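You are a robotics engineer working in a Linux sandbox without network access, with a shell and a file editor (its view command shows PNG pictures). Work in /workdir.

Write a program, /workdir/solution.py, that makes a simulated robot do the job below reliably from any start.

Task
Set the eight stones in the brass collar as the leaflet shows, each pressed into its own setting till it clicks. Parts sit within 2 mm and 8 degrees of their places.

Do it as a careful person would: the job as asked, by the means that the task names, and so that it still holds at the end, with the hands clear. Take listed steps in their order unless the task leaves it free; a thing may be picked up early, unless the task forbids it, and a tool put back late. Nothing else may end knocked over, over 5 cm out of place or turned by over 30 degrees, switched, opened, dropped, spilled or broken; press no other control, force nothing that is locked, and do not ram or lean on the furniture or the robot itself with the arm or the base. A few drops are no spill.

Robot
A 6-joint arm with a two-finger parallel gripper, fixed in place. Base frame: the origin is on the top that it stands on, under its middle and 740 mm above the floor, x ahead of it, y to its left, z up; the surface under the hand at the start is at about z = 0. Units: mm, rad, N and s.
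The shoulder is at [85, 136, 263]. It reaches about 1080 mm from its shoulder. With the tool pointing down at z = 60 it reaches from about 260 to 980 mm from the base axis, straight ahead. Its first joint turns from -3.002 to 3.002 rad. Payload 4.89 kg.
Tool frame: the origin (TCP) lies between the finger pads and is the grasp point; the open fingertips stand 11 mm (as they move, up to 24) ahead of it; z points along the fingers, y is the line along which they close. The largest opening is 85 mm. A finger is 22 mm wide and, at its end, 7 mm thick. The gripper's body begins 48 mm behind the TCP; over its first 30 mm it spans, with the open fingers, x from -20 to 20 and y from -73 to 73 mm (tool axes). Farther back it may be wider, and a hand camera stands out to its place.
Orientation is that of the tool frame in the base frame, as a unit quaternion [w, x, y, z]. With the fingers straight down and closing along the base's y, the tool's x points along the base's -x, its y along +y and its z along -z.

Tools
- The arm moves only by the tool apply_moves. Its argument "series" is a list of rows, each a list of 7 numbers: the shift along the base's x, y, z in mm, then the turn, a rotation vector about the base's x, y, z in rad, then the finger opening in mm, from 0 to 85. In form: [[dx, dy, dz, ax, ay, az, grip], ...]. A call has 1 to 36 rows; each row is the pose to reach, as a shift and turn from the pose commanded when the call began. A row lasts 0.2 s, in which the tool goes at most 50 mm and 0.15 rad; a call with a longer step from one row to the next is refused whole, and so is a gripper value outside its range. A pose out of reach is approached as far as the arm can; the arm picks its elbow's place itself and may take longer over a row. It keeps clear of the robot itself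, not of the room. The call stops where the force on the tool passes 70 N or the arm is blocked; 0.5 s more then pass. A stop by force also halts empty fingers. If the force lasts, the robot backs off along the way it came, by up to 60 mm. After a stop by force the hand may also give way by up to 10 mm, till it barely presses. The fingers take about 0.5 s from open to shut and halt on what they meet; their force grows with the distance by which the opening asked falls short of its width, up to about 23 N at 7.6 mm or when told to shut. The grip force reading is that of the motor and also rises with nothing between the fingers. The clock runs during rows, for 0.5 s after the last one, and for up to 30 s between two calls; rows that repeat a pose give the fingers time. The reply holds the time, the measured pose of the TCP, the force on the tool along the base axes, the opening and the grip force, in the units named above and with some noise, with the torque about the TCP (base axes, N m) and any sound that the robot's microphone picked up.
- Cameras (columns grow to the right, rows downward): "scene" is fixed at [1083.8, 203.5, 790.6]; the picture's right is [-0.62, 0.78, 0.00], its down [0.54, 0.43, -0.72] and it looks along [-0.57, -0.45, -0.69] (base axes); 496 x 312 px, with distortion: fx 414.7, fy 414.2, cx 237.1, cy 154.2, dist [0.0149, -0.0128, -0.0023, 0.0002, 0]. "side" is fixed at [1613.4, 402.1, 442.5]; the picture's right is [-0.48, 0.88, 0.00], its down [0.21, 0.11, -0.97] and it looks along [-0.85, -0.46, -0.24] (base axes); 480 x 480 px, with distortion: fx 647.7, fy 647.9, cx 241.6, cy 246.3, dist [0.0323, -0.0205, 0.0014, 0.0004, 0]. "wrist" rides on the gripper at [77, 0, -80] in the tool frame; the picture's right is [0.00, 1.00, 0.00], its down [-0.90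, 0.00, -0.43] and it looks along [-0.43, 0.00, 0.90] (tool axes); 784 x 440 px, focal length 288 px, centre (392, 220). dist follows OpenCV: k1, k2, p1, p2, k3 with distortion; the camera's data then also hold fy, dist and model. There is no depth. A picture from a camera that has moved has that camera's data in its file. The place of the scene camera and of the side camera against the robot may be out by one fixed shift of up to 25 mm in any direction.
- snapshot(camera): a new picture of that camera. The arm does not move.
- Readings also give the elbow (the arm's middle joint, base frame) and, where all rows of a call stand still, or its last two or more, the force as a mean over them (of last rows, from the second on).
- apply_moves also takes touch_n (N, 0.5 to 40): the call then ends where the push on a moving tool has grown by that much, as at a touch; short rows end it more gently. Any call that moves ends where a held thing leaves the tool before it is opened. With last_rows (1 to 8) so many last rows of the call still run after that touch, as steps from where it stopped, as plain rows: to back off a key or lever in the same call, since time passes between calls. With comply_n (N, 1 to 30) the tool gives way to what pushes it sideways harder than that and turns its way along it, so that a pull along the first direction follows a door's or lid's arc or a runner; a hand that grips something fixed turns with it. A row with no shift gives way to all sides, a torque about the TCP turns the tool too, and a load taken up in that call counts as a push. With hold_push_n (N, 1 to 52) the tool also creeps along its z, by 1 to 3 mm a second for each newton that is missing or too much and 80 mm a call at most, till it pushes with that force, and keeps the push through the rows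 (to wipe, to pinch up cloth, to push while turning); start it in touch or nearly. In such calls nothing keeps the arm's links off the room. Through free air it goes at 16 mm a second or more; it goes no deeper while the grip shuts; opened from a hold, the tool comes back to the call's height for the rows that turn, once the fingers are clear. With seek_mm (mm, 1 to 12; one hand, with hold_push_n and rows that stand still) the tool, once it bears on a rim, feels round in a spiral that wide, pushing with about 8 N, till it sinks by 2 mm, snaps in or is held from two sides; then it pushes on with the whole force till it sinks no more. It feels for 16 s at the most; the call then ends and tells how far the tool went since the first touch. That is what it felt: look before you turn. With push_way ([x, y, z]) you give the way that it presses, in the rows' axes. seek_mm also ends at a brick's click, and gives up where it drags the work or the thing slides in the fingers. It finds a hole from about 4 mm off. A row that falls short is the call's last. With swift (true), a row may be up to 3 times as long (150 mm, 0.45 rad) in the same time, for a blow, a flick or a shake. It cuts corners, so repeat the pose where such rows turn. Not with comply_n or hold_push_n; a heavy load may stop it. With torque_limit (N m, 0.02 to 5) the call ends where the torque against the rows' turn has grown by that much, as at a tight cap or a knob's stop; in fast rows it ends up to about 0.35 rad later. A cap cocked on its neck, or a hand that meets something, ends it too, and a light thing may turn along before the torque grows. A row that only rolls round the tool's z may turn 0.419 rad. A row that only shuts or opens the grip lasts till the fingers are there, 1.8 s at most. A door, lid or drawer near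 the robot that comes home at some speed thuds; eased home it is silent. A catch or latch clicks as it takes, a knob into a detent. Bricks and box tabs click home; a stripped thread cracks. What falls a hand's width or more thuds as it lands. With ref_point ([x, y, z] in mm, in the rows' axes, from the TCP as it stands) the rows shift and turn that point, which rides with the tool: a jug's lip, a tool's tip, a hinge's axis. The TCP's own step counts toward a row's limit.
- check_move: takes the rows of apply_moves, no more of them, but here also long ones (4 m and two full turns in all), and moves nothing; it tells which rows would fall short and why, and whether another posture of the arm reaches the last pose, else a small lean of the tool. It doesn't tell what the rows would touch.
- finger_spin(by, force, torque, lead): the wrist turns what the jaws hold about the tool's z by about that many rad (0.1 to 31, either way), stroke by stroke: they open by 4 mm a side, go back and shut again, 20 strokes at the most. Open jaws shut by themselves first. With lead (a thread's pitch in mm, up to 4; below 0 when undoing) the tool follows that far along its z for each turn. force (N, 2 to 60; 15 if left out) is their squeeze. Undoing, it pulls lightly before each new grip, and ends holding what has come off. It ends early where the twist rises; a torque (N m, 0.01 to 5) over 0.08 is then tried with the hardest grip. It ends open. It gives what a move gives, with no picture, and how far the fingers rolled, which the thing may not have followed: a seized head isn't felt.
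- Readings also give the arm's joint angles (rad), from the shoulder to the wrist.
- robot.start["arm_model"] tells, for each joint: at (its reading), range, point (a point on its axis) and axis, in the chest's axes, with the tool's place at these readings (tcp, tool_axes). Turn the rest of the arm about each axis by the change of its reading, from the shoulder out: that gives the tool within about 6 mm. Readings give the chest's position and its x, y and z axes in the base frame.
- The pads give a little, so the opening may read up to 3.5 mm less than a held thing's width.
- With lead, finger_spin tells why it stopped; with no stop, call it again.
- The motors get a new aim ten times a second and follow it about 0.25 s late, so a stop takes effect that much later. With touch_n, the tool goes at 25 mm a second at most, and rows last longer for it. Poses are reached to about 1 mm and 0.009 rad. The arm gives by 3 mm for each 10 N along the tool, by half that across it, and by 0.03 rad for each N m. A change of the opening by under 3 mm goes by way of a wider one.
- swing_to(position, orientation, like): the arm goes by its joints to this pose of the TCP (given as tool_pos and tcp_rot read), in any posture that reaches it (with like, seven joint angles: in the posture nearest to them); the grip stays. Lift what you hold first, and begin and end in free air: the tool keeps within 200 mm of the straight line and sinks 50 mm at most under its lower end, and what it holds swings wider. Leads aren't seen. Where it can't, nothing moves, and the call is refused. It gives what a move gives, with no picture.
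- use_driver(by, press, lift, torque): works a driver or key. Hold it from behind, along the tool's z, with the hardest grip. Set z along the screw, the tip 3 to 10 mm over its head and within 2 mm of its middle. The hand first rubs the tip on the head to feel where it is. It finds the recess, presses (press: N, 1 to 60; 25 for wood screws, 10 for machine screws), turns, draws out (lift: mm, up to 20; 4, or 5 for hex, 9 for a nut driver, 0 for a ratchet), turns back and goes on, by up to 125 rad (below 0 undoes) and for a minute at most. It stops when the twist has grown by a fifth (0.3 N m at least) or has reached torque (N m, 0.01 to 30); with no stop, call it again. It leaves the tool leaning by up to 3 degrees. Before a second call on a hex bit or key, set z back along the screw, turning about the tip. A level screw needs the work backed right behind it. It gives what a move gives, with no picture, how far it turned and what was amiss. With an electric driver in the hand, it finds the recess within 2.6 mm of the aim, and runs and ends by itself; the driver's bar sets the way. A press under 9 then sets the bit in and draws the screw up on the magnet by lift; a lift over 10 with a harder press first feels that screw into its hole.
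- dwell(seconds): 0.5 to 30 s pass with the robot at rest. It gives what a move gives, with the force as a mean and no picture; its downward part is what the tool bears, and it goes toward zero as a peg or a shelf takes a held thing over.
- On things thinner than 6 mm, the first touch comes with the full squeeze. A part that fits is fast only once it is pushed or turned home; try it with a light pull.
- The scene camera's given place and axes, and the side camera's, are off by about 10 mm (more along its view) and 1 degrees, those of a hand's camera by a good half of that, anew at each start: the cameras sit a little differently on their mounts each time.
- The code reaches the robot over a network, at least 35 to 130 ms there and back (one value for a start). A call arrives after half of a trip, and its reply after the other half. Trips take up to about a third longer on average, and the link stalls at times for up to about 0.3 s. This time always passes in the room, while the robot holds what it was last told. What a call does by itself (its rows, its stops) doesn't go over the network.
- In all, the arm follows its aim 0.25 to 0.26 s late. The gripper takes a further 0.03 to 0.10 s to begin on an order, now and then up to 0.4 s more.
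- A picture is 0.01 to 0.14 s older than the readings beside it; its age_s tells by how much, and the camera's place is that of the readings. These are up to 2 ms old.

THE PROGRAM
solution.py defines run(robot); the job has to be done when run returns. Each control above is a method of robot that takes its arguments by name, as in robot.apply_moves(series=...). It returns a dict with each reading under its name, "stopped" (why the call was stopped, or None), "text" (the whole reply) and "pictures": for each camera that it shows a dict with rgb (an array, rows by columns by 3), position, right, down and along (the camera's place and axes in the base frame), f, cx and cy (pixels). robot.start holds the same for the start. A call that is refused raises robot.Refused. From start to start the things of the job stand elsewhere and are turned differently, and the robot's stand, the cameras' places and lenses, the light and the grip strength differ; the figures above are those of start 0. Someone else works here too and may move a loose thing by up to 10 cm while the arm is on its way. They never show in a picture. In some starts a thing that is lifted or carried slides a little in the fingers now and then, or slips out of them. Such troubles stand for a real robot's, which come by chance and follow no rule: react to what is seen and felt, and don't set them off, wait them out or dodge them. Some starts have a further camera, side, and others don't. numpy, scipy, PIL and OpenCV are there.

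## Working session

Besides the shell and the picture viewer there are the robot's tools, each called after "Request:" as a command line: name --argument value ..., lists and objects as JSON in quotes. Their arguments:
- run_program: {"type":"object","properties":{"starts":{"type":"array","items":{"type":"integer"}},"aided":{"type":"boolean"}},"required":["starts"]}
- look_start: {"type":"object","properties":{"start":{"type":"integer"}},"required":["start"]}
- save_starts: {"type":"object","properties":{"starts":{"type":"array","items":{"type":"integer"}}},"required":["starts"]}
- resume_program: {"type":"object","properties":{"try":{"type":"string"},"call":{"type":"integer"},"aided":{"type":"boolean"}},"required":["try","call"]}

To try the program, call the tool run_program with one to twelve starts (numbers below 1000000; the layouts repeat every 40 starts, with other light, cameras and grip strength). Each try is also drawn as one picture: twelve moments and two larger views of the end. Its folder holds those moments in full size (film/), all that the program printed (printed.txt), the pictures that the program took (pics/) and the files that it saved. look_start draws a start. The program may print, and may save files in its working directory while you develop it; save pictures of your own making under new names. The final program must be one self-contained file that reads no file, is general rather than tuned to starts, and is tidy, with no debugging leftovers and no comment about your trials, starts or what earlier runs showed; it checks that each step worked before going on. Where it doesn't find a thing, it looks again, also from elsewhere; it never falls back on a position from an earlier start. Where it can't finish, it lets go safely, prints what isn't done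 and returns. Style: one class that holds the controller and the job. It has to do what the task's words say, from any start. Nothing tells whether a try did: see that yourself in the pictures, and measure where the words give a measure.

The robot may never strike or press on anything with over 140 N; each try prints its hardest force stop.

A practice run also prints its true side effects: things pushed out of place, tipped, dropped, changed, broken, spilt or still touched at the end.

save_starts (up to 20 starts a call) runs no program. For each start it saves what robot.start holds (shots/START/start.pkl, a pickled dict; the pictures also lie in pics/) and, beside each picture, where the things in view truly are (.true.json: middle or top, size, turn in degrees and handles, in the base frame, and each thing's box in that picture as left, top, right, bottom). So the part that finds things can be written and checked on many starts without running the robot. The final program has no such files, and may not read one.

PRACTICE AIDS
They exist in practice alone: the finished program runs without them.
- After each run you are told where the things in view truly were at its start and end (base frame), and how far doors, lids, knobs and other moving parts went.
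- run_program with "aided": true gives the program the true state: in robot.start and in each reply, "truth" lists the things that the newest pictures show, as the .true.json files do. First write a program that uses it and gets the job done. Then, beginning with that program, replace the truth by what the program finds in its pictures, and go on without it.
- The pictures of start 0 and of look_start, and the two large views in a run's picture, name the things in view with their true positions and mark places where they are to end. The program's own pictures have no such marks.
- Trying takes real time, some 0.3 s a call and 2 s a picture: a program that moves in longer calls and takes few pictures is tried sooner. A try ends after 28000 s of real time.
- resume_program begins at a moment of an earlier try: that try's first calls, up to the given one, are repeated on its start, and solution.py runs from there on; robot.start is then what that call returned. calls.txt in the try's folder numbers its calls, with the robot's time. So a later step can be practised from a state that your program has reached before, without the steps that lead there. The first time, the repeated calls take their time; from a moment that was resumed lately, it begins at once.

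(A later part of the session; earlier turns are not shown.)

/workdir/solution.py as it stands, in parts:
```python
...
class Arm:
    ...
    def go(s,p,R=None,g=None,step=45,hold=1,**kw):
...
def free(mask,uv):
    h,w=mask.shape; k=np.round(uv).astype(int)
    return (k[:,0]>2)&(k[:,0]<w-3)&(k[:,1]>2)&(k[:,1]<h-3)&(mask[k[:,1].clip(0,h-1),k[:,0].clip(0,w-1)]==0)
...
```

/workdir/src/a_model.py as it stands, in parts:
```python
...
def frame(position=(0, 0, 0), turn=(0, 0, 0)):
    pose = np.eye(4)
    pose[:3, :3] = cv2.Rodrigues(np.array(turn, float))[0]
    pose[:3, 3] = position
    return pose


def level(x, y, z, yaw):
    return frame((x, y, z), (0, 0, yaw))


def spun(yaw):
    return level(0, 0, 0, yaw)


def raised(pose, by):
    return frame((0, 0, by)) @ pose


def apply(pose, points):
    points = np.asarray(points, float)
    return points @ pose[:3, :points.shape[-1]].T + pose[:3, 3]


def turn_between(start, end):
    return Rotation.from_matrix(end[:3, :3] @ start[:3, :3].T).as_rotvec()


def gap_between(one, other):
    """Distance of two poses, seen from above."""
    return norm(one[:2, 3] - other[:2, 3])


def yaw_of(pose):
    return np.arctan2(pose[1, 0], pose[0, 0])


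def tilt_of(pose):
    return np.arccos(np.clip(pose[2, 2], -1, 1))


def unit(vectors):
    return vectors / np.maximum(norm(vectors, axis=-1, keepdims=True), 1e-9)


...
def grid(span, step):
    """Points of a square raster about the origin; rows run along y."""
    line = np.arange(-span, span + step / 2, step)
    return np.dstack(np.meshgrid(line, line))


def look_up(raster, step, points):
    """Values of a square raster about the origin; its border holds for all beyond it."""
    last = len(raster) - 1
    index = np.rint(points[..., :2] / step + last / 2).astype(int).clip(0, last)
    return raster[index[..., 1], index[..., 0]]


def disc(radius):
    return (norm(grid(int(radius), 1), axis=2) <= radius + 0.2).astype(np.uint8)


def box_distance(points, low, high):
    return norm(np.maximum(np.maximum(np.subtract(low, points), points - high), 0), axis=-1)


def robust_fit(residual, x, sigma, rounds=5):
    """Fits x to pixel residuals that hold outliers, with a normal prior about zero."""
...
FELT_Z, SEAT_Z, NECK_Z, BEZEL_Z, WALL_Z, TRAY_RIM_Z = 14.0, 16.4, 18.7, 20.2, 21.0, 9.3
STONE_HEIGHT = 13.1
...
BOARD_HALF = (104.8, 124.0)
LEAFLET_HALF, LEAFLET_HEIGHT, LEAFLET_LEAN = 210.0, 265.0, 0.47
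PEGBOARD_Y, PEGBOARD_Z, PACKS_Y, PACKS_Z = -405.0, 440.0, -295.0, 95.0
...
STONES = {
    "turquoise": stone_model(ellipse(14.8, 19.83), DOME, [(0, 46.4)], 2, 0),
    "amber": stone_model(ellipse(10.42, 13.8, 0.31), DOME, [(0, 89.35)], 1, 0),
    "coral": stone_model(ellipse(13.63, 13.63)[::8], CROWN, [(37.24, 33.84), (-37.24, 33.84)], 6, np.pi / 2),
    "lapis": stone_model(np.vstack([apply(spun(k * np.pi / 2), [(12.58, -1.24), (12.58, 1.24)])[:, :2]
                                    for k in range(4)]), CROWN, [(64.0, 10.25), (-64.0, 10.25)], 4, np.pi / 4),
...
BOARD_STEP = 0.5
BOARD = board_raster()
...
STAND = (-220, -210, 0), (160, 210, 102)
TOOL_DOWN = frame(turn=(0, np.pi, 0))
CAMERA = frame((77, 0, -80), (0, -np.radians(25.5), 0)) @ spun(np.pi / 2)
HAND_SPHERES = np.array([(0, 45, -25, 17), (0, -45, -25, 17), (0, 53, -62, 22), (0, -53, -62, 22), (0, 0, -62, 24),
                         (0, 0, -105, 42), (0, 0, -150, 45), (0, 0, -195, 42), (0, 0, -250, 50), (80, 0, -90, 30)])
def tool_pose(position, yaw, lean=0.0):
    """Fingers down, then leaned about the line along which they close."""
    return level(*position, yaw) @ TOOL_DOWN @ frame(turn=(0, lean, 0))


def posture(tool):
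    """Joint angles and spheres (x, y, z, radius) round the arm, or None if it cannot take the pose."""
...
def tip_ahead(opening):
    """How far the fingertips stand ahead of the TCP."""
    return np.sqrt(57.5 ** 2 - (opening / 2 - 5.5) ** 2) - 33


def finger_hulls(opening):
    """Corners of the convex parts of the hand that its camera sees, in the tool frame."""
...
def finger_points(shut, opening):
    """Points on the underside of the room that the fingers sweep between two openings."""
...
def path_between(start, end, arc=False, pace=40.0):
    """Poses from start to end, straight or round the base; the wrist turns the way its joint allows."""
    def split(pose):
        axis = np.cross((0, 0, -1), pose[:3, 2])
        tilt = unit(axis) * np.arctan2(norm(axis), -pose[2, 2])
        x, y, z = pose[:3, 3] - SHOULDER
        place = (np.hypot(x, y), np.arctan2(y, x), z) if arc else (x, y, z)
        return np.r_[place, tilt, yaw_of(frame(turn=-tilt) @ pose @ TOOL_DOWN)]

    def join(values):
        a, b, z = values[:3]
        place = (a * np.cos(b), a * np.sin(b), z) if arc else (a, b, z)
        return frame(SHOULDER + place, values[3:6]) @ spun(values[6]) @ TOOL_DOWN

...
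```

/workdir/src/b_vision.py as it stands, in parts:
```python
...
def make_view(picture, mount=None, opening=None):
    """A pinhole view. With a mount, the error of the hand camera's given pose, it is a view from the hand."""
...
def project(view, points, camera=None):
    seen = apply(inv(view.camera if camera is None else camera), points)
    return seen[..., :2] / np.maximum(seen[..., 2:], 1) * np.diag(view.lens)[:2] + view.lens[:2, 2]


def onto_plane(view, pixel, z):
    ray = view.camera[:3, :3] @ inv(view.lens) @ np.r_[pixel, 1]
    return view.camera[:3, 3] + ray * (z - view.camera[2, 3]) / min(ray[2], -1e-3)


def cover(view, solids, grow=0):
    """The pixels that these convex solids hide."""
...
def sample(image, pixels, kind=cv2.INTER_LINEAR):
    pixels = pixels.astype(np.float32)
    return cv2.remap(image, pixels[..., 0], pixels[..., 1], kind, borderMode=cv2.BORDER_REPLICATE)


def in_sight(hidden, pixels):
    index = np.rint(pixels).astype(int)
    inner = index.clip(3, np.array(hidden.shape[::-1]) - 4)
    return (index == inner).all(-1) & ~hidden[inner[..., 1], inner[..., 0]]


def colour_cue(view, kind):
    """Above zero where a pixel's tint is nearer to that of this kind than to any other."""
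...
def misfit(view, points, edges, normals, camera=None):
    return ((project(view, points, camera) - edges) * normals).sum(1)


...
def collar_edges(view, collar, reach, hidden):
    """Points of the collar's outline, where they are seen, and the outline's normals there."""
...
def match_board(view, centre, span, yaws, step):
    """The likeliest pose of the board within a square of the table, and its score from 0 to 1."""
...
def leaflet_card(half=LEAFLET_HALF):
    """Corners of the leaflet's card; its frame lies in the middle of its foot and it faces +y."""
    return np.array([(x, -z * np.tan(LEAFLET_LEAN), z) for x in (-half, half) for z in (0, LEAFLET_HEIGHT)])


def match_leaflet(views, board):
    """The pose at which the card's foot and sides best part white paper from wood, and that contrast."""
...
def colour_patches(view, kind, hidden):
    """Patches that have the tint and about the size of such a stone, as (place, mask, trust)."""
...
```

```bash
cd /workdir/src; cat > c_job.py <<'EOF'
# ---------------------------------------------------------------------------------- the job

GRIP_HEIGHT = 3.7     # fingertips over a held stone's underside: they just clear the bezel when it is home
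CARRY_Z = 35.0        # lowest point of the hand and its load on the way
MARGIN = 8.0          # kept between the arm and the furniture
MAP_SPAN, MAP_STEP = 60, 0.5


class CollarSetter:
    """Drives the arm and does the job. A step that fails raises RuntimeError and is tried again."""

    def __init__(self, robot):
        self.robot = robot
        self.bias = np.zeros(3)     # from the tool's readings to the places given with the pictures
        self.mount = np.eye(4)      # error of the hand camera's given pose
        self.clicks = 0             # stones heard to snap in, less those heard to pop out
        self.board = self.collar = self.leaflet = self.held = None
        self.leaflet_half = LEAFLET_HALF
        self.spots = []             # where loose stones were seen
        self.bad_grasps = []
        self.settings = [SimpleNamespace(kind=kind, place=place, done=False)
                         for kind, stone in STONES.items() for place in stone.places]
        self.read(robot.start)
        self.aim, self.grip = self.tool.copy(), min(self.opening, 85.0)

    # ------------------------------------------------------------------------------ moving

    def read(self, reply):
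        w, x, y, z = reply["tcp_rot"]
        self.tool = frame(reply["tool_pos"] + self.bias, Rotation.from_quat([x, y, z, w]).as_rotvec())
        self.opening = reply["opening"]
        self.force = np.array(reply.get("mean force", reply["force"]))
        heard = str(reply.get("heard", ""))
        self.clicks += heard.count("snap") - heard.count("pop")

    def rows(self, poses):
        rows, last = [], np.zeros(3)
        for pose in poses:
            turn = turn_between(self.aim, pose)
            last = min(turn, turn - 2 * np.pi * unit(turn), key=lambda other: norm(other - last))
            rows.append([float(v) for v in (*(pose[:3, 3] - self.aim[:3, 3]), *last, self.grip)])
        return rows

    def follow(self, poses, **options):
        """Goes through the poses. Returns whether a touch that was asked for ended the move."""
        for first in range(0, len(poses), 21):
            part = poses[first:first + 21]
            reply = self.robot.apply_moves(series=self.rows(part), **options)
            self.read(reply)
            stop = reply["stopped"] or ""
            if "as much as was asked" in stop:
                way = unit(part[-1][:3, 3] - self.aim[:3, 3])
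                self.aim = frame(way * (way @ (self.tool - self.aim)[:3, 3])) @ self.aim
                return True
            if stop or "out of reach" in reply["text"]:
                self.aim = self.tool.copy()
                raise RuntimeError(stop.split(";")[0] or "the arm fell short of its aim")
            self.aim = part[-1]
        return False

    def move(self, goal, pace=40.0, **options):
        return self.follow(path_between(self.aim, goal, pace=pace), **options)

    def set_grip(self, opening):
        self.grip = float(min(opening, 85))
        self.follow([self.aim] * 3)

    def steer(self, goal, drop=0.0, gain=0.6):
        """One small step: down by drop, and sideways by a part of what the readings lack to the goal."""
        error = (goal - self.tool)[:2, 3]
        self.follow([frame((*(error * gain * (norm(error) > 0.3)), -drop)) @ self.aim])

    def settle(self, goal, within, tries=4):
        """Corrects the aim until the tool reads as being at the goal."""
        for _ in range(tries):
            error = (goal - self.tool)[:3, 3]
            if (np.abs(error) < within).all():
                return
            self.follow([frame(0.7 * error) @ self.aim])

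    def clearance(self, tool):
        """Least distance from the arm and the hand to what stands about; far below zero out of reach."""
        arm = posture(tool)
        if arm is None:
            return -1e3
        spheres = np.vstack([np.c_[apply(tool, HAND_SPHERES[:, :3]), HAND_SPHERES[:, 3]], arm[1]])
        centres = spheres[:, :3]
        distances = [centres[:, 2] - 10, box_distance(centres, *STAND)]
        if self.board is not None:
            points = apply(inv(self.board), centres)
            x, y, z = apply(inv(self.leaflet), centres).T
            distances += [box_distance(points, (-BOARD_HALF[0], -BOARD_HALF[1], 0), (*BOARD_HALF, WALL_Z)),
                          np.maximum(points[:, 1] - PEGBOARD_Y, z - PEGBOARD_Z),
                          np.maximum(points[:, 1] - PACKS_Y, z - PACKS_Z),
                          np.max([np.abs(x) - self.leaflet_half, z - LEAFLET_HEIGHT,
                                  y * np.cos(LEAFLET_LEAN) + z * np.sin(LEAFLET_LEAN)], 0)]
        return (np.min(distances, 0) - spheres[:, 3]).min()

    def lowest(self, tool):
        points = finger_hulls(self.grip)[0] * (1, 0, 1)
        if self.held:
            points = np.vstack([points, apply(self.held.pose, STONES[self.held.kind].solid)])
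        return apply(tool, points)[:, 2].min()

    def route(self, goal, then=None):
        """The legs up, across and down to the goal that are clear and in reach, or None."""
        if min(self.clearance(pose) for pose in (goal, goal if then is None else then)) < MARGIN:
            return None
        pace = 30.0 if self.held else 45.0
        need = min(MARGIN, self.clearance(self.aim) - 1)
        asked = 0
        for rise, arc in product((1, 15, 60, 140, 280), (False, True)):
            start, end = (raised(pose, max(0, CARRY_Z + rise - self.lowest(pose))) for pose in (self.aim, goal))
            across = path_between(start, end, arc, pace)
            legs = [leg for leg, needed in ((path_between(self.aim, start, pace=pace), start[2, 3] > self.aim[2, 3]),
                                            (across, True), (path_between(end, goal, pace=pace), end[2, 3] > goal[2, 3]))
                    if needed]
            poses = sum(legs, [])
            if min(map(self.lowest, across)) < CARRY_Z or any(self.clearance(pose) < need for pose in poses):
                continue
            if np.abs(np.diff([posture(pose)[0] for pose in poses + [goal]], axis=0)).max() > 1:
                continue
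            rows = self.rows(poses + ([] if then is None else [then]))
            if "fall short" not in self.robot.check_move(series=rows[::-1][::len(rows) // 36 + 1][::-1])["text"]:
                return legs
            asked += 1
            if asked == 3:
                break
        return None

    def travel(self, goal, then=None, grip=None):
        """Goes to the goal if there is a way there and on to the pose then; tells whether there is."""
        legs = self.route(goal, then)
        for leg in legs or []:
            if grip is not None and self.lowest(self.aim) >= CARRY_Z:
                self.grip = grip
            self.follow(leg)
        if legs and grip is not None and abs(self.opening - grip) > 1.5:
            self.set_grip(grip)
        return legs is not None

    # ------------------------------------------------------------------------------ looking

    def look(self):
        self.follow([self.aim])
        view = make_view(self.robot.snapshot(camera="wrist")["pictures"]["wrist"], self.mount, self.opening)
        drift = (view.tool - self.tool)[:3, 3]
        self.bias, self.aim, self.tool = self.bias + drift, frame(drift) @ self.aim, view.tool
        return view

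    def look_at(self, point, distance, yaw=None, lean=0.0, above=0.3):
        """Takes a picture with the point so far off and by an angle above the middle, or None."""
        yaw = yaw_of(self.aim @ TOOL_DOWN) if yaw is None else yaw
        options = product(np.arange(-5, 7) * np.pi / 6, (0, 0.25, -0.25, 0.5, -0.5), (1, 1.25))
        for turn, more, farther in sorted(options, key=lambda o: abs(o[0]) + 5 * abs(o[1]) + 6 * o[2]):
            tool = tool_pose((0, 0, 0), yaw + turn, lean + more)
            camera = tool @ CAMERA @ self.mount
            eye = point - camera[:3, :3] @ (0, -np.sin(above), np.cos(above)) * distance * farther
            tool[:3, 3] = eye - camera[:3, 3]
            if (self.lowest(tool) > CARRY_Z and box_distance(np.linspace(point, eye, 20), *STAND).min() > 10
                    and self.travel(tool, grip=85.0)):
                return self.look()
        return None

    def fixed_views(self):
        names = [name for name in ("scene", "side") if name in self.robot.start["pictures"]]
        return [make_view(self.robot.snapshot(camera=name)["pictures"][name]) for name in names]

    def assume_board(self, board):
        """Until the leaflet is measured, all the room behind the board counts as taken."""
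        self.board, self.collar = board, raised(board, SEAT_Z)
        self.leaflet, self.leaflet_half = board @ frame((0, -115, 0)), 380.0

    def find_board(self):
        """Finds the board roughly, from other places if need be, and returns a view of it from above."""
        yaws = np.radians(np.arange(0, 360, 6))
        views = [make_view(picture) for picture in self.robot.start["pictures"].values()]
        for bearing in (0.0, -0.7, 0.7, -1.4, 1.4, None):
            guesses = sorted((match_board(view, (0, 0), 800, yaws, 5) for view in views), key=lambda g: -g[0])
            for score, guess in guesses:
                if score < 0.42:
                    break
                self.assume_board(guess)
                view = self.look_at(apply(guess, (0, 40, SEAT_Z)), 330, yaw_of(guess) - np.pi / 2, 0.2, 0.25)
                score, board = match_board(view, guess[:2, 3], 100, yaws, 3) if view else (0, None)
                if score > 0.45:
                    self.assume_board(board)
                    return view
            self.board = None
            if bearing is not None:
                self.move(raised(self.aim, max(0, PEGBOARD_Z + 50 - self.aim[2, 3])))
                self.travel(tool_pose(apply(spun(bearing), (480, 0, PEGBOARD_Z + 50)), bearing, 0.3), grip=85.0)
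                views = [self.look()] + self.fixed_views()
        raise RuntimeError("the collar's board is not in sight")

    def calibrate(self, first):
        """Fits the hand camera's mount and the collar's pose to views from several sides."""
        views, found, x, guess = [], [], np.zeros(10), self.collar

        def collar(x):
            return guess @ level(*x[6:])

        def residual(x):
            return np.concatenate([misfit(view, apply(collar(x), points), edges, normals, view.given @ frame(x[:3], x[3:6]))
                                   for view, (points, edges, normals) in zip(views, found)])

        sigma = np.r_[[8] * 3, [0.012] * 3, 30, 30, 0.3, 0.2]
        plan = [(0, 170, 0.0), (1, 150, 0.0), (2, 170, 0.0), (3, 150, 0.0), (3, 260, 0.2), (1, 180, 0.35)]
        for step in [None] + plan:
            view = first if step is None else self.look_at(
                apply(self.collar, (0, 40, 0)), step[1], yaw_of(self.collar) + (step[0] - 1) * np.pi / 2, step[2], 0.15)
            if view is None:
                continue
            score, board = match_board(view, self.collar[:2, 3], 30, yaw_of(self.collar) + np.arange(-4, 5) * 0.025, 2)
            if score < 0.35:
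                continue
            seen = self.fit_collar(view, raised(board, SEAT_Z), (5, 5, 15, 0.05), (8, 5, 3))
            views.append(view)
            found.append(collar_edges(view, seen, 2, view.hand))
            x = robust_fit(residual, x, sigma, 10)
            self.mount, self.collar = frame(x[:3], x[3:6]), collar(x)
        for view in views:
            view.camera = view.given @ self.mount
        found[:] = [collar_edges(view, self.collar, 2, view.hand) for view in views]
        if len(views) < 4:
            raise RuntimeError("the collar was seen from too few sides")
        x = robust_fit(residual, x, sigma)
        if np.median(np.abs(residual(x))) > 0.5:
            raise RuntimeError("the views of the collar disagree")
        self.mount, self.collar = frame(x[:3], x[3:6]), collar(x)
        self.assume_board(raised(self.collar, -SEAT_Z))

    def seat(self, setting):
        return self.collar @ frame((*setting.place, 0))

    def set_solids(self):
        return [apply(self.seat(setting), STONES[setting.kind].solid) for setting in self.settings if setting.done]

    def fit_collar(self, view, collar, sigma, reaches, solids=()):
        hidden = view.hand | cover(view, [*self.set_solids(), *solids], 3)
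        x = np.zeros(4)
        for reach in reaches:
            points, edges, normals = collar_edges(view, collar @ level(*x), reach, hidden)
            x = robust_fit(lambda x: misfit(view, apply(collar @ level(*x), points), edges, normals), x, sigma)
        return collar @ level(*x)

    def track_collar(self, view, solids=()):
        """The collar lies loose on its board and shifts a little when it is touched."""
        self.collar = self.fit_collar(view, self.collar, (1.5, 1.5, 0.01, 0.015), (5, 3, 2), solids)

    def patches(self, view, kind):
        """Loose stones of a kind that a view seems to show."""
        hidden = view.hand | cover(view, [apply(self.leaflet, leaflet_card(self.leaflet_half)), *self.set_solids()], 3)
        found = []
        for place, mask, trust in colour_patches(view, kind, hidden):
            x, y, _ = apply(inv(self.board), place)
            if abs(x) < 650 and PACKS_Y < y < 450 and norm(place - view.camera[:3, 3]) < (700 if view.tool is not None else 2500):
                found.append(SimpleNamespace(kind=kind, place=place, mask=mask, trust=trust))
        return found

    def note_stones(self, view, kinds=STONES):
        for kind in kinds:
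            for patch in self.patches(view, kind):
                self.forget(kind, patch.place, 25)
                self.spots.append(SimpleNamespace(kind=kind, place=patch.place, trust=patch.trust))

    def forget(self, kind, place, radius):
        self.spots = [spot for spot in self.spots if spot.kind != kind or norm((spot.place - place)[:2]) > radius]

    def survey(self, places, distance):
        """Looks down on these places of the board's frame and returns the views."""
        yaw = yaw_of(self.board) - np.pi / 2
        places = sorted((apply(self.board, (x, y, 0)) for x, y in places), key=lambda p: norm(p - self.aim[:3, 3]))
        views = (self.look_at(place, distance, yaw, 0.3, 0.1) for place in places)
        return [view for view in views if view]

    def find_leaflet_and_stones(self):
        views = []
        for places in ([(-170, 20), (200, 20)], [(0, -40)], [(-120, -60), (120, -60)]):
            views += self.survey(places, 400)
            contrast, leaflet = match_leaflet(views, self.board)
            if contrast > 0.25:
                self.leaflet, self.leaflet_half = leaflet, LEAFLET_HALF + 5
                break
        for view in views:
            self.note_stones(view)

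    def first_fit(self, view, patch):
        """The pose of a stone that is seen once, lying flat or nearly."""
        stone = STONES[patch.kind]
        rows, columns = np.nonzero(patch.mask)
        floor = self.heights(patch.place)
        place = onto_plane(view, (columns.mean(), rows.mean()), floor + STONE_HEIGHT / 2) - (0, 0, STONE_HEIGHT / 2)
        fits = [fit_stone(patch.kind, [view], level(*place, yaw), (4, 4, 4, 0.02, 0.02, 0.5), (7, 4, 2))
                for yaw in np.arange(0, 2 * np.pi / stone.symmetry - 0.01, np.pi / 6)]
        return max(fits, key=lambda fit: fit[1])

    def inspect(self, kind, place):
        """Looks closely where a stone was seen, and follows it if it has been moved. None if there is none."""
        for _ in range(4):
            self.forget(kind, place, 30)
            view = self.look_at(place, 165)
            if view is None:
                return None
            patches = [patch for patch in self.patches(view, kind) if norm(patch.place - place) < 150]
            for patch in sorted(patches, key=lambda patch: norm(patch.place - place)):
                if norm(patch.place - place) > 22:
                    place = patch.place
                    break
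                pose, quality = self.first_fit(view, patch)
                if quality > 0.45:
                    return SimpleNamespace(kind=kind, pose=pose, views=[view])
            else:
                return None
        return None

    def locate(self, kind):
        """Finds a loose stone of this kind: where one was seen, else by looking over the whole table."""
        rough = [(-170, 20), (200, 20)]
        close = list(product((-330, -110, 110, 330), (-110, 150)))
        searches = (list, lambda: self.survey(rough, 400), self.fixed_views, lambda: self.survey(close, 260))
        for search in searches:
            for view in search():
                self.note_stones(view, [kind])
            for _ in range(6):
                spots = [spot for spot in self.spots if spot.kind == kind]
                if not spots:
                    break
                best = max(spots, key=lambda spot: min(spot.trust, 0.12) - 1e-5 * norm(spot.place - self.aim[:3, 3]))
                stone = self.inspect(kind, best.place)
                if stone:
                    return stone
        raise RuntimeError(f"no loose {kind} stone is in sight")

    # ------------------------------------------------------------------------------ planning

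    def heights(self, points):
        """Height of the board, the collar and the stones in it at these places."""
        points = apply(inv(self.collar), points[..., :2])
        height = look_up(BOARD, BOARD_STEP, points)[..., 0] if points.ndim > 1 else look_up(BOARD, BOARD_STEP, points)[0]
        for setting in self.settings:
            if setting.done:
                outline = STONES[setting.kind].outline
                sides = unit(np.roll(outline, -1, 0) - outline)[:, ::-1] * (1, -1)
                inside = ((points[..., :2] - setting.place) @ sides.T <= (outline * sides).sum(1) + 0.5).all(-1)
                height = np.where(inside, SEAT_Z + STONE_HEIGHT, height)
        return height

    def ground(self, centre, stone=None):
        """Height maps round a place, each grown by a margin; round a loose stone they hold what its views show."""
        spots = grid(MAP_SPAN, MAP_STEP) + centre[:2]
        height = self.heights(spots).astype(np.float32)
        if stone:
            x, y, _ = np.moveaxis(apply(inv(self.leaflet), spots), 2, 0)
            card = (np.abs(x) < self.leaflet_half) * (4 - y) / np.tan(LEAFLET_LEAN)
            board = apply(self.board, [(x, y, z) for x, y, z in product((-105, 105), (-124, 124), (0, WALL_Z))])
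            floor = max(stone.pose[2, 3], 0)
            seen, dark, tinted = False, True, True
            for view in stone.views:
                pixels = project(view, apply(frame((0, 0, floor + GRIP_HEIGHT)), spots))
                own = cover(view, [apply(stone.pose, STONES[stone.kind].solid)], 4)
                visible = in_sight(view.hand | own, pixels)
                light = sample(cv2.erode(view.light, disc(1)), pixels)
                usual = np.percentile(light[visible], 80) if visible.any() else 0
                dark &= ~in_sight(view.hand | own | cover(view, [board], 2), pixels) | (light < usual - 0.7)
                tinted &= ~visible | (sample(np.max([colour_cue(view, kind) for kind in STONES], 0), pixels) > 0.03)
                seen |= in_sight(view.hand | own | cover(view, [board], 2), pixels)
            tinted &= seen | (height > 0) & visible
            tinted = cv2.morphologyEx(tinted.astype(np.uint8), cv2.MORPH_OPEN, disc(3)) > 0
            height = np.max([height, card, (seen & dark) * TRAY_RIM_Z, tinted * (np.maximum(height, 4) + STONE_HEIGHT)], 0)
        maps = {margin: cv2.dilate(height.astype(np.float32), disc(margin / MAP_STEP)) for margin in (0.5, 1.5, 3.0)}
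        return SimpleNamespace(centre=centre[:2], maps=maps)

    @staticmethod
    def room(ground, points, dip=0.0):
        """The widest margin by which these points of the fingers clear the ground; 0 if they do not."""
        return max([margin for margin, heights in ground.maps.items()
                    if (points[:, 2] + dip > look_up(heights, MAP_STEP, points[:, :2] - ground.centre)).all()], default=0)

    def placings(self, kind, held, width, grounds):
        """Ways to bring a stone so held into a free setting, as (cost, setting, turn, opening), best first."""
        stone, ways = STONES[kind], []
        for (setting, ground), k in product(grounds, range(stone.symmetry)):
            turn = spun(2 * np.pi * k / stone.symmetry)
            tool = self.seat(setting) @ turn @ inv(held)
            if self.clearance(tool) < MARGIN or abs(posture(tool)[0][5]) > 2.9:
                continue
            for gap in (5.0, 3.0, 1.8):
                margin = self.room(ground, apply(tool, finger_points(width, width + 2 * gap)), 1.5)
                if margin:
                    inward = unit(apply(self.collar, (0, 20, 0)) - self.seat(setting)[:3, 3]) @ tool[:3, 0]
                    ways.append((1 - inward + (5 - gap) + (3 - margin), setting, turn, width + 2 * gap))
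                    break
        return sorted(ways, key=lambda way: way[0])

    def free_settings(self, kind):
        return [(setting, self.ground(self.seat(setting)[:3, 3])) for setting in self.settings
                if setting.kind == kind and not setting.done]

    def grasps(self, stone):
        """Ways to grip a stone, best first. One that is ready can go straight into a setting."""
        model, options = STONES[stone.kind], []
        ground, grounds = self.ground(stone.pose[:3, 3], stone), self.free_settings(stone.kind)
        for yaw in np.arange(24) * np.pi / 12:
            x, y, _ = apply(spun(-yaw), model.outline).T
            width = np.ptp(y)
            touch = x[y > y.max() - 0.05].mean(), x[y < y.min() + 0.05].mean()
            square = abs(np.sin((yaw + np.pi / 2 - model.grip) * max(model.symmetry, 2) / 2)) < 0.01

            def relative(lean, along, height):
                return (spun(yaw) @ tool_pose((np.mean(touch), y.min() + width / 2, height), 0, lean)
                        @ frame((along + np.clip(25 * lean, -8.5, 8.5), 0, -tip_ahead(width))))

            ways = self.placings(stone.kind, inv(relative(0, 0, GRIP_HEIGHT)), width, grounds) if square else []
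            for lean in (0, 0.15, -0.15, 0.3, -0.3, 0.45, -0.45, 0.6, -0.6, 0.72, -0.72):
                ready = bool(ways) and lean == 0 and tilt_of(stone.pose) < 0.07
                tool = stone.pose @ relative(lean, 0, GRIP_HEIGHT)
                if self.clearance(tool) < MARGIN - 5:
                    continue
                cost = ((ways[0][0] if ready else 12) + 6 * abs(lean) + 2 * (not square) + 10 * abs(np.diff(touch)[0]) / width
                        + 0.5 * norm(turn_between(self.aim, tool)))
                for along, higher in product((0, 3.5, -3.5, 7, -7) if lean == 0 else (0,), (0, 1.7)):
                    tool = stone.pose @ relative(lean, along, GRIP_HEIGHT + higher)
                    rooms = [(gap, self.room(ground, apply(tool, finger_points(width, width + 2 * gap)))) for gap in (4, 2.5, 1.5)]
                    tight = [(3 - margin) * 1.5 + (4 - gap) * 1.2 + 6 * (margin < 1) + 30 * (margin == 0) for gap, margin in rooms]
                    tried = sum(gap_between(tool, bad) < 15 and norm(turn_between(tool, bad)) < 0.3 for bad in self.bad_grasps)
                    options.append(SimpleNamespace(tool=tool, width=width, ready=ready, square=square,
                                                   opening=width + 2 * rooms[np.argmin(tight)][0],
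                                                   cost=cost + min(tight) + 0.5 * abs(along) + 4 * higher + 8 * tried))
                    if min(tight) == 0:
                        break
        return sorted(options, key=lambda option: option.cost)

    # ------------------------------------------------------------------------------ handling

    def approach(self, stone):
        """Brings the open fingers over a stone, measures it from there and returns the grasp."""
        for looks in range(4):
            for grasp in self.grasps(stone)[:40]:
                above = raised(grasp.tool, 24)
                near = gap_between(above, self.aim) < 8 and norm(turn_between(self.aim, above)) < 0.15
                if looks and near and self.clearance(grasp.tool) >= MARGIN:
                    return grasp
                if self.travel(above, grasp.tool, grasp.opening + 6):
                    break
            else:
                raise RuntimeError(f"the {stone.kind} stone is out of reach")
            views = [stone.views[0], self.look()]
            pose, quality = fit_stone(stone.kind, views, stone.pose, (3, 3, 6, 0.15, 0.15, 0.2), (7, 4, 2))
            if quality < 0.45:
                self.note_stones(views[1], [stone.kind])
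                raise RuntimeError(f"the {stone.kind} stone is no longer where it was")
            if tilt_of(pose) < 0.1:
                pose, _ = fit_stone(stone.kind, views, level(*pose[:3, 3], yaw_of(pose)), (3, 3, 3, 1e-3, 1e-3, 0.2), (2, 2))
            stone.pose, stone.views = pose, views
        raise RuntimeError(f"no steady way to grip the {stone.kind} stone")

    def pick(self, stone):
        grasp = self.approach(stone)
        self.grip = grasp.opening
        over = raised(grasp.tool, 13)
        self.move(over)
        self.settle(over, (0.6, 0.6, 1.5))
        self.move(raised(self.aim, grasp.tool[2, 3] - self.tool[2, 3] + 0.5), pace=4, touch_n=4)
        if self.tool[2, 3] > grasp.tool[2, 3] + 2.5:
            self.bad_grasps.append(grasp.tool)
            raise RuntimeError(f"the fingers met something beside the {stone.kind} stone")
        self.settle(grasp.tool, (1.2, 1.2, 0.45))
        before = self.tool
        self.set_grip(0)
        narrowest = grasp.width if grasp.square else 2 * norm(STONES[stone.kind].outline, axis=1).min()
        if not narrowest - 3.5 < self.opening < grasp.width + 3 or self.tool[2, 3] > before[2, 3] + 1.5:
            self.bad_grasps.append(grasp.tool)
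            self.set_grip(grasp.opening)
            raise RuntimeError(f"the grip on the {stone.kind} stone failed")
        pose = inv(grasp.tool) @ stone.pose
        pose[[0, 2], 3] = (inv(self.tool) @ stone.pose)[[0, 2], 3]
        self.held = SimpleNamespace(kind=stone.kind, pose=pose, width=grasp.width, ready=grasp.ready)
        self.forget(stone.kind, stone.pose[:3, 3], 15)
        self.move(raised(self.aim, 12), pace=6)

    def let_go(self, opening):
        """Opens the fingers and lifts them off the stone."""
        held, self.held = self.held, None
        self.spots.append(SimpleNamespace(kind=held.kind, place=apply(self.tool @ held.pose, (0, 0, 7)), trust=1))
        self.set_grip(opening)
        self.move(raised(self.aim, 16), pace=6)

    def put_aside(self):
        """Lays the held stone on the neck form, where it can be gripped afresh."""
        held = self.held
        places = [apply(self.board, (x, -45, NECK_Z)) for x in (0, 32, -32)]
        place = max(places, key=lambda p: min([norm((spot.place - p)[:2]) for spot in self.spots] + [45]))
        tools = [level(*place, yaw) @ inv(held.pose) for yaw in np.arange(24) * np.pi / 12]
        for tool in sorted(tools, key=lambda tool: norm(turn_between(self.aim, tool))):
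            if self.travel(raised(tool, 14), tool):
                self.move(raised(self.aim, -18), pace=3, touch_n=3)
                return self.let_go(max(self.opening, held.width) + 10)
        raise RuntimeError("there is no way to the neck form")

    def check_hold(self, view):
        """Measures the held stone again; tells whether it still sits in the fingers as it was gripped."""
        held = self.held
        pose, quality = fit_stone(held.kind, [view], view.tool @ held.pose, (2, 1, 0.01, 1e-3, 1e-3, 0.05), (6, 3, 2), view.tool)
        pose = inv(view.tool) @ pose
        moved = norm((pose - held.pose)[:3, 3])
        held.pose = pose
        return quality > 0.45 and moved < 1.5

    def insert(self):
        """Lowers the held stone into a setting and lets go. Returns the setting, or None if it still holds it."""
        held = self.held
        for _, setting, turn, opening in self.placings(held.kind, held.pose, held.width, self.free_settings(held.kind)):
            home = self.seat(setting) @ turn @ inv(held.pose)
            if self.travel(raised(home, 9), home):
                break
        else:
            return None
        for _ in range(3):
            view = self.look()
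            if not self.check_hold(view):
                return None
            self.track_collar(view, [apply(view.tool @ held.pose, STONES[held.kind].solid)])
            home = self.seat(setting) @ turn @ inv(held.pose)
            self.move(raised(home, 6.5))
            self.settle(raised(home, 6.5), (0.5, 0.5, 1.5), 2)
            clicks = self.clicks
            while self.clicks <= clicks and self.force[2] < 4.5 and self.aim[2, 3] > home[2, 3] - 4:
                self.steer(home, 1.0, 0.5 * (self.tool[2, 3] > home[2, 3] + 2))
            if self.clicks > clicks or self.tool[2, 3] < home[2, 3] + 2.2:
                self.let_go(opening)
                return setting
            self.move(raised(self.aim, home[2, 3] + 9 - self.aim[2, 3]), pace=4)
        return None

    def lies_in(self, setting, view):
        """Whether a view shows a stone within this setting."""
        stone = STONES[setting.kind]
        pose, quality = fit_stone(setting.kind, [view], self.seat(setting), (2, 2, 0.5, 0.02, 0.02, 0.1))
        askew = stone.symmetry < 12 and norm(turn_between(self.collar, pose)) > 0.12
        return quality > 0.5 and gap_between(pose, self.seat(setting)) < 1.6 and not askew

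    def check_setting(self, setting):
        view = self.look_at(apply(self.collar, (setting.place[0] * 0.6, setting.place[1] * 0.6 + 14, 0)), 180, above=0.2)
        if view is None:
            raise RuntimeError("there is no way to look at the collar")
        self.track_collar(view, [apply(self.seat(setting), STONES[setting.kind].solid)])
        return self.lies_in(setting, view)

    def press(self, setting):
        """Presses on a stone with the shut fingers; tells whether it clicked or is felt to be down."""
        top = apply(self.seat(setting), (0, 0, STONE_HEIGHT + tip_ahead(0)))
        yaw = yaw_of(self.aim @ TOOL_DOWN)
        for tool in (tool_pose(top, yaw + turn) for turn in (0, 0.8, -0.8, 1.6, -1.6, np.pi)):
            if self.travel(raised(tool, 8), tool, 0.0):
                break
        else:
            raise RuntimeError(f"there is no way to press on the {setting.kind} stone")
        self.move(raised(tool, 4))
        clicks = self.clicks
        while self.clicks <= clicks and self.force[2] < 9 and self.aim[2, 3] > tool[2, 3] - 6:
            self.steer(tool, 1.0, 0.5 * (self.force[2] < 1.5))
        down = abs(self.tool[2, 3] - tool[2, 3]) < 0.8
        self.move(raised(self.aim, 14), pace=5)
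        return self.clicks > clicks or down

    def press_all(self, first):
        """Presses the set stones, the nearest first, until each has been heard to click and none to pop."""
        done = sorted((s for s in self.settings if s.done), key=lambda s: norm(np.subtract(s.place, first.place)))
        for setting in done * 2:
            if self.clicks >= sum(s.done for s in done):
                break
            if setting.done and not (self.press(setting) and self.check_setting(setting)):
                setting.done = False
                self.spots.append(SimpleNamespace(kind=setting.kind, place=self.seat(setting)[:3, 3], trust=1))
        self.clicks = sum(s.done for s in done)

    def recover(self):
        """After a step has failed: no stone in the fingers, and the fingers off whatever they touch."""
        if self.held and self.opening < 8:
            self.spots.append(SimpleNamespace(kind=self.held.kind, place=self.tool[:3, 3] * (1, 1, 0), trust=1))
            self.held = None
        self.move(raised(self.aim, max(0, CARRY_Z + 2 - self.lowest(self.aim))), pace=10)
        if self.held:
            self.put_aside()

    def set_stone(self, kind):
        """One try at bringing a stone of this kind a step nearer to being set."""
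        stone = self.locate(kind)
        setting = next((s for s in self.settings if s.kind == kind and not s.done
                        and gap_between(stone.pose, self.seat(s)) < 3 and self.lies_in(s, stone.views[0])), None)
        if setting is None:
            self.forget(kind, stone.pose[:3, 3], 15)
            self.spots.append(SimpleNamespace(kind=kind, place=apply(stone.pose, (0, 0, 7)), trust=1))
            self.pick(stone)
            setting = self.insert() if self.held.ready else None
            if setting is None:
                return self.put_aside()
            if not self.check_setting(setting):
                raise RuntimeError(f"the {kind} stone does not lie in its setting")
        setting.done = True
        self.forget(kind, self.seat(setting)[:3, 3], 15)
        self.press_all(setting)

    def missing(self):
        return [setting.kind for setting in self.settings if not setting.done]

    def attempt(self, step, *arguments):
        """Runs a step; if it fails, says so and gets the hand free. Tells whether it worked."""
        try:
            step(*arguments)
            return True
        except (RuntimeError, self.robot.Refused) as trouble:
            print(f"Trouble: {trouble}")
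        for _ in range(3):
            try:
                self.recover()
                break
            except (RuntimeError, self.robot.Refused) as trouble:
                print(f"Trouble while getting the hand free: {trouble}")
        return False

    def prepare(self):
        self.calibrate(self.find_board())
        self.find_leaflet_and_stones()

    def withdraw(self):
        self.move(raised(self.aim, max(0, 130 - self.aim[2, 3])))

    def run(self):
        if any(self.attempt(self.prepare) for _ in range(3)):
            tries = dict.fromkeys(STONES, 0)
            while left := [kind for kind in self.missing() if tries[kind] < 12 * len(STONES[kind].places)]:
                tries[left[0]] += 1
                self.attempt(self.set_stone, left[0])
        self.attempt(self.withdraw)
        print(f"Not set: {', '.join(self.missing())}" if self.missing() else "All eight stones are set.")


def run(robot):
    CollarSetter(robot).run()
EOF
cat > d_debug.py <<'EOF'


# ---- development only
import time, pickle, functools, traceback
np.set_printoptions(suppress=True, linewidth=220, precision=2)
LOG = []
def P(T): return f"[{T[0,3]:.1f} {T[1,3]:.1f} {T[2,3]:.1f} yaw {np.degrees(yaw_of(T)):.1f} tilt {np.degrees(tilt_of(T)):.1f}]"
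_fit = fit_stone
def fit_stone(kind, views, pose, sigma, *a, **k):
    r = _fit(kind, views, pose, sigma, *a, **k)
    if sigma[0] != 4: print(f"      fit {kind} n={len(views)} {P(pose)} -> {P(r[0])} q {r[1]:.2f}")
    return r
class Dbg(CollarSetter):
    t = 0; verbose = False; n = 0
    def read(self, reply):
        super().read(reply); self.t = reply['t']
        if reply.get('heard') or reply['stopped']: print(f"   t={self.t} heard {reply.get('heard')} stop {(reply['stopped'] or '')[:70]} z {self.tool[2,3]:.1f} F {self.force} op {self.opening}")
    def look(self):
        v = super().look(); self.n += 1
        LOG.append(dict(t=self.t, rgb=v.rgb.astype(np.uint8), given=v.given, lens=v.lens, opening=self.opening, mount=self.mount, collar=self.collar, board=self.board, leaflet=self.leaflet, caller=traceback.extract_stack()[-2].name + '/' + traceback.extract_stack()[-3].name,
                        held=self.held and (self.held.kind, self.held.pose.copy()), done=[s.done for s in self.settings]))
        print(f"    look #{self.n-1} t={self.t} {LOG[-1]['caller']} tool {self.tool[:3,3]}")
        return v
    def steer(self, goal, *a):
        super().steer(goal, *a); print(f"        steer off {(self.tool-goal)[:3,3]} aim {(self.aim-goal)[:3,3]} F {self.force}")
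    def calibrate(self, v):
        super().calibrate(v); print('mount', self.mount[:3,3], turn_between(np.eye(4), self.mount)*1000, 'collar', P(self.collar))
    def find_leaflet_and_stones(self):
        super().find_leaflet_and_stones(); print('leaflet', P(self.leaflet), self.leaflet_half, P(inv(self.board)@self.leaflet), [(s.kind, s.place[:2].round().tolist(), round(float(s.trust),2)) for s in self.spots])
    def first_fit(self, v, p):
        r = super().first_fit(v, p); print(f"      first {p.kind} {P(r[0])} q {r[1]:.2f} trust {p.trust:.2f}"); return r
    def track_collar(self, v, *a):
        old = self.collar; super().track_collar(v, *a); print(f"      collar {P(self.collar)} moved", [ (apply(self.collar,p)-apply(old,p))[:2].round(1).tolist() for p in ((0,70),(70,-5),(-70,-5))])
    def grasps(self, stone):
        t0 = time.time(); r = super().grasps(stone)
        if r: g = r[0]; print(f"      grasps {len(r)} best cost {g.cost:.1f} ready {g.ready} open {g.opening-g.width:.1f} lean {np.degrees(np.pi-tilt_of(g.tool)):.0f} {time.time()-t0:.1f}s")
        return r
    def ground(self, centre, stone=None):
        g = super().ground(centre, stone)
        if stone: LOG[-1]['ground'] = (g.centre, g.maps[0.5].astype(np.float16), stone.kind, stone.pose)
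        return g
    def pick(self, stone):
        super().pick(stone); print(f"   t={self.t} held {self.held.pose[:3,3]} op {self.opening} width {self.held.width:.1f} ready {self.held.ready}")
    def press(self, s):
        r = super().press(s); print(f"   t={self.t} PRESS {s.kind} -> {r}"); return r
    def put_aside(self):
        print(f"   t={self.t} ASIDE"); super().put_aside()
    def set_stone(self, kind):
        print(f"== t={self.t} {kind} clicks {self.clicks}"); super().set_stone(kind)
def run(robot):
    d = Dbg(robot)
    try: d.run()
    finally:
        print('END t', d.t, 'clicks', d.clicks, 'looks', d.n)
        pickle.dump(LOG, open('log.pkl', 'wb'))
EOF
cat > build.sh <<'EOF'
#!/bin/sh
cd /workdir/src
if [ "$1" = final ]; then cat a_model.py b_vision.py c_job.py > ../solution.py; else cat a_model.py b_vision.py c_job.py d_debug.py $1 > ../solution.py; fi
python -m py_compile ../solution.py && rm -rf ../__pycache__
EOF
chmod +x build.sh; ./build.sh
```

```text
(no output)
```

Request:
run_program --starts '[0]'

```text
start 0: the program ran to its end; ended at 1127 s after 1545 calls; force stops 0; side effects: none; picture: runs/012_start0/film.png
truly, at the start (base frame, mm): oval turquoise stone middle [658.0, -93.0, 7.0], turned -54.0 degrees; teardrop amber stone middle [182.0, -47.0, 7.0], turned 96.0 degrees; six-sided coral stone middle [316.0, -388.0, 7.0], turned -125.0 degrees; six-sided coral stone middle [580.0, -393.0, 7.0], turned 49.0 degrees; square lapis stone middle [886.0, -267.0, 7.0], turned 119.0 degrees; square lapis stone middle [254.0, -439.0, 7.0], turned -51.0 degrees; round jade stone middle [595.0, -191.0, 7.0], turned -114.0 degrees; round jade stone middle [257.0, -114.0, 11.0], turned -144.0 degrees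; stone tray middle [228.0, -162.0, 5.0], turned 159.0 degrees; brass collar middle [450.0, -302.0, 17.0], turned 180.0 degrees
truly, at the end (base frame, mm): oval turquoise stone middle [450.0, -256.0, 23.0], turned -180.0 degrees; teardrop amber stone middle [450.0, -213.0, 23.0], turned -180.0 degrees; six-sided coral stone middle [487.0, -268.0, 23.0], turned -121.0 degrees; six-sided coral stone middle [412.0, -268.0, 23.0], turned -120.0 degrees; square lapis stone middle [385.0, -292.0, 23.0], turned -180.0 degrees; square lapis stone middle [514.0, -292.0, 23.0], turned 0.0 degrees; round jade stone middle [525.0, -321.0, 23.0], turned -98.0 degrees; round jade stone middle [374.0, -321.0, 23.0], turned 178.0 degrees; brass collar middle [449.0, -302.0, 17.0], turned 180.0 degrees; stone tray middle [227.0, -164.0, 5.0], turned 160.0 degrees; leaflet middle [361.0, -603.0, 133.0], turned -175.0 degrees; stone tray middle [710.0, -290.0, 5.0], turned -180.0 degrees
 19.6 yaw 7.6 tilt 0.8] q 0.90 trust 0.29
      grasps 250 best cost 0.1 ready True open 8.0 lean 1 0.5s
    look #159 t=1092.0 approach/pick tool [ 449.2  -348.73   70.33]
      fit jade n=2 [450.0 -347.5 19.6 yaw 7.6 tilt 0.8] -> [450.0 -347.5 18.9 yaw 6.5 tilt 2.8] q 0.82
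      fit jade n=2 [450.0 -347.5 18.9 yaw 6.5 tilt 0.0] -> [450.1 -347.8 18.7 yaw 7.0 tilt 0.0] q 0.79
      grasps 251 best cost 0.1 ready True open 8.0 lean 0 0.5s
   t=1098.7 held [ 0.98 -0.   27.88] op 17.7 width 17.6 ready True
    look #160 t=1102.7 insert/set_stone tool [ 371.74 -320.67   51.74]
      fit jade n=1 [372.6 -320.1 23.9 yaw -29.7 tilt 0.2] -> [372.4 -320.2 23.9 yaw -29.9 tilt 0.2] q 0.62
      collar [449.0 -301.5 16.4 yaw -0.0 tilt 0.0] moved [[-0.3, 0.4], [-0.3, 0.4], [-0.3, 0.5]]
        steer off [ 0.05 -0.03  6.21] aim [1.01 0.09 6.33] F [ 0.  -0.7  0.1]
        steer off [-0.45 -0.53  5.31] aim [1.01 0.09 5.33] F [ 1.2 -0.3 -0.6]
        steer off [0.55 0.17 4.01] aim [1.24 0.36 4.33] F [0.3 0.  0.9]
        steer off [0.25 0.27 2.91] aim [0.96 0.28 3.33] F [ 0.  -0.2 -0.6]
        steer off [-0.45 -0.43  2.91] aim [0.83 0.14 2.33] F [0.2 0.8 0.2]
        steer off [0.45 0.17 0.91] aim [1.06 0.36 1.33] F [-1.2 -0.5  0.3]
        steer off [0.35 0.27 0.91] aim [1.06 0.36 0.33] F [ 0.4 -0.4 -0.1]
        steer off [-0.05 -0.33  0.51] aim [ 1.06  0.36 -0.67] F [-0.6  0.   1.7]
        steer off [ 0.15 -0.33  0.41] aim [ 1.06  0.36 -1.67] F [-1.2  0.8  6.1]
    look #161 t=1117.2 look_at/check_setting tool [ 371.73 -312.46  109.25]
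      collar [449.4 -301.6 16.4 yaw -0.0 tilt 0.0] moved [[0.4, -0.1], [0.3, -0.1], [0.3, -0.1]]
      fit jade n=1 [374.1 -320.3 16.4 yaw -0.0 tilt 0.0] -> [374.2 -320.7 16.6 yaw 0.4 tilt 0.2] q 0.54
        steer off [-0.04 -0.03  2.57] aim [ 0.97 -0.43  3.  ] F [-0.3  0.3 -0.6]
        steer off [-0.04 -0.33  0.97] aim [ 0.97 -0.43  2.  ] F [ 0.3 -0.3  0.1]
        steer off [-0.04 -0.43  1.17] aim [ 0.99 -0.27  1.  ] F [ 0.4 -0.2  0.8]
   t=1122.6 heard snap stop  z 53.4 F [ 0.7 -0.2  0.7] op 0.0
        steer off [-0.04 -0.13 -0.43] aim [ 1.01 -0.05 -0.  ] F [ 0.7 -0.2  0.7]
   t=1123.8 PRESS jade -> True
    look #162 t=1125.9 look_at/check_setting tool [ 370.76 -314.39  109.32]
      collar [449.3 -301.4 16.4 yaw -0.1 tilt 0.0] moved [[-0.1, 0.2], [-0.1, 0.2], [-0.1, 0.2]]
      fit jade n=1 [374.0 -320.1 16.4 yaw -0.1 tilt 0.0] -> [373.8 -320.1 16.6 yaw -0.1 tilt 0.3] q 0.68
Not set: amber, coral
END t 1126.8 clicks 6 looks 163
```

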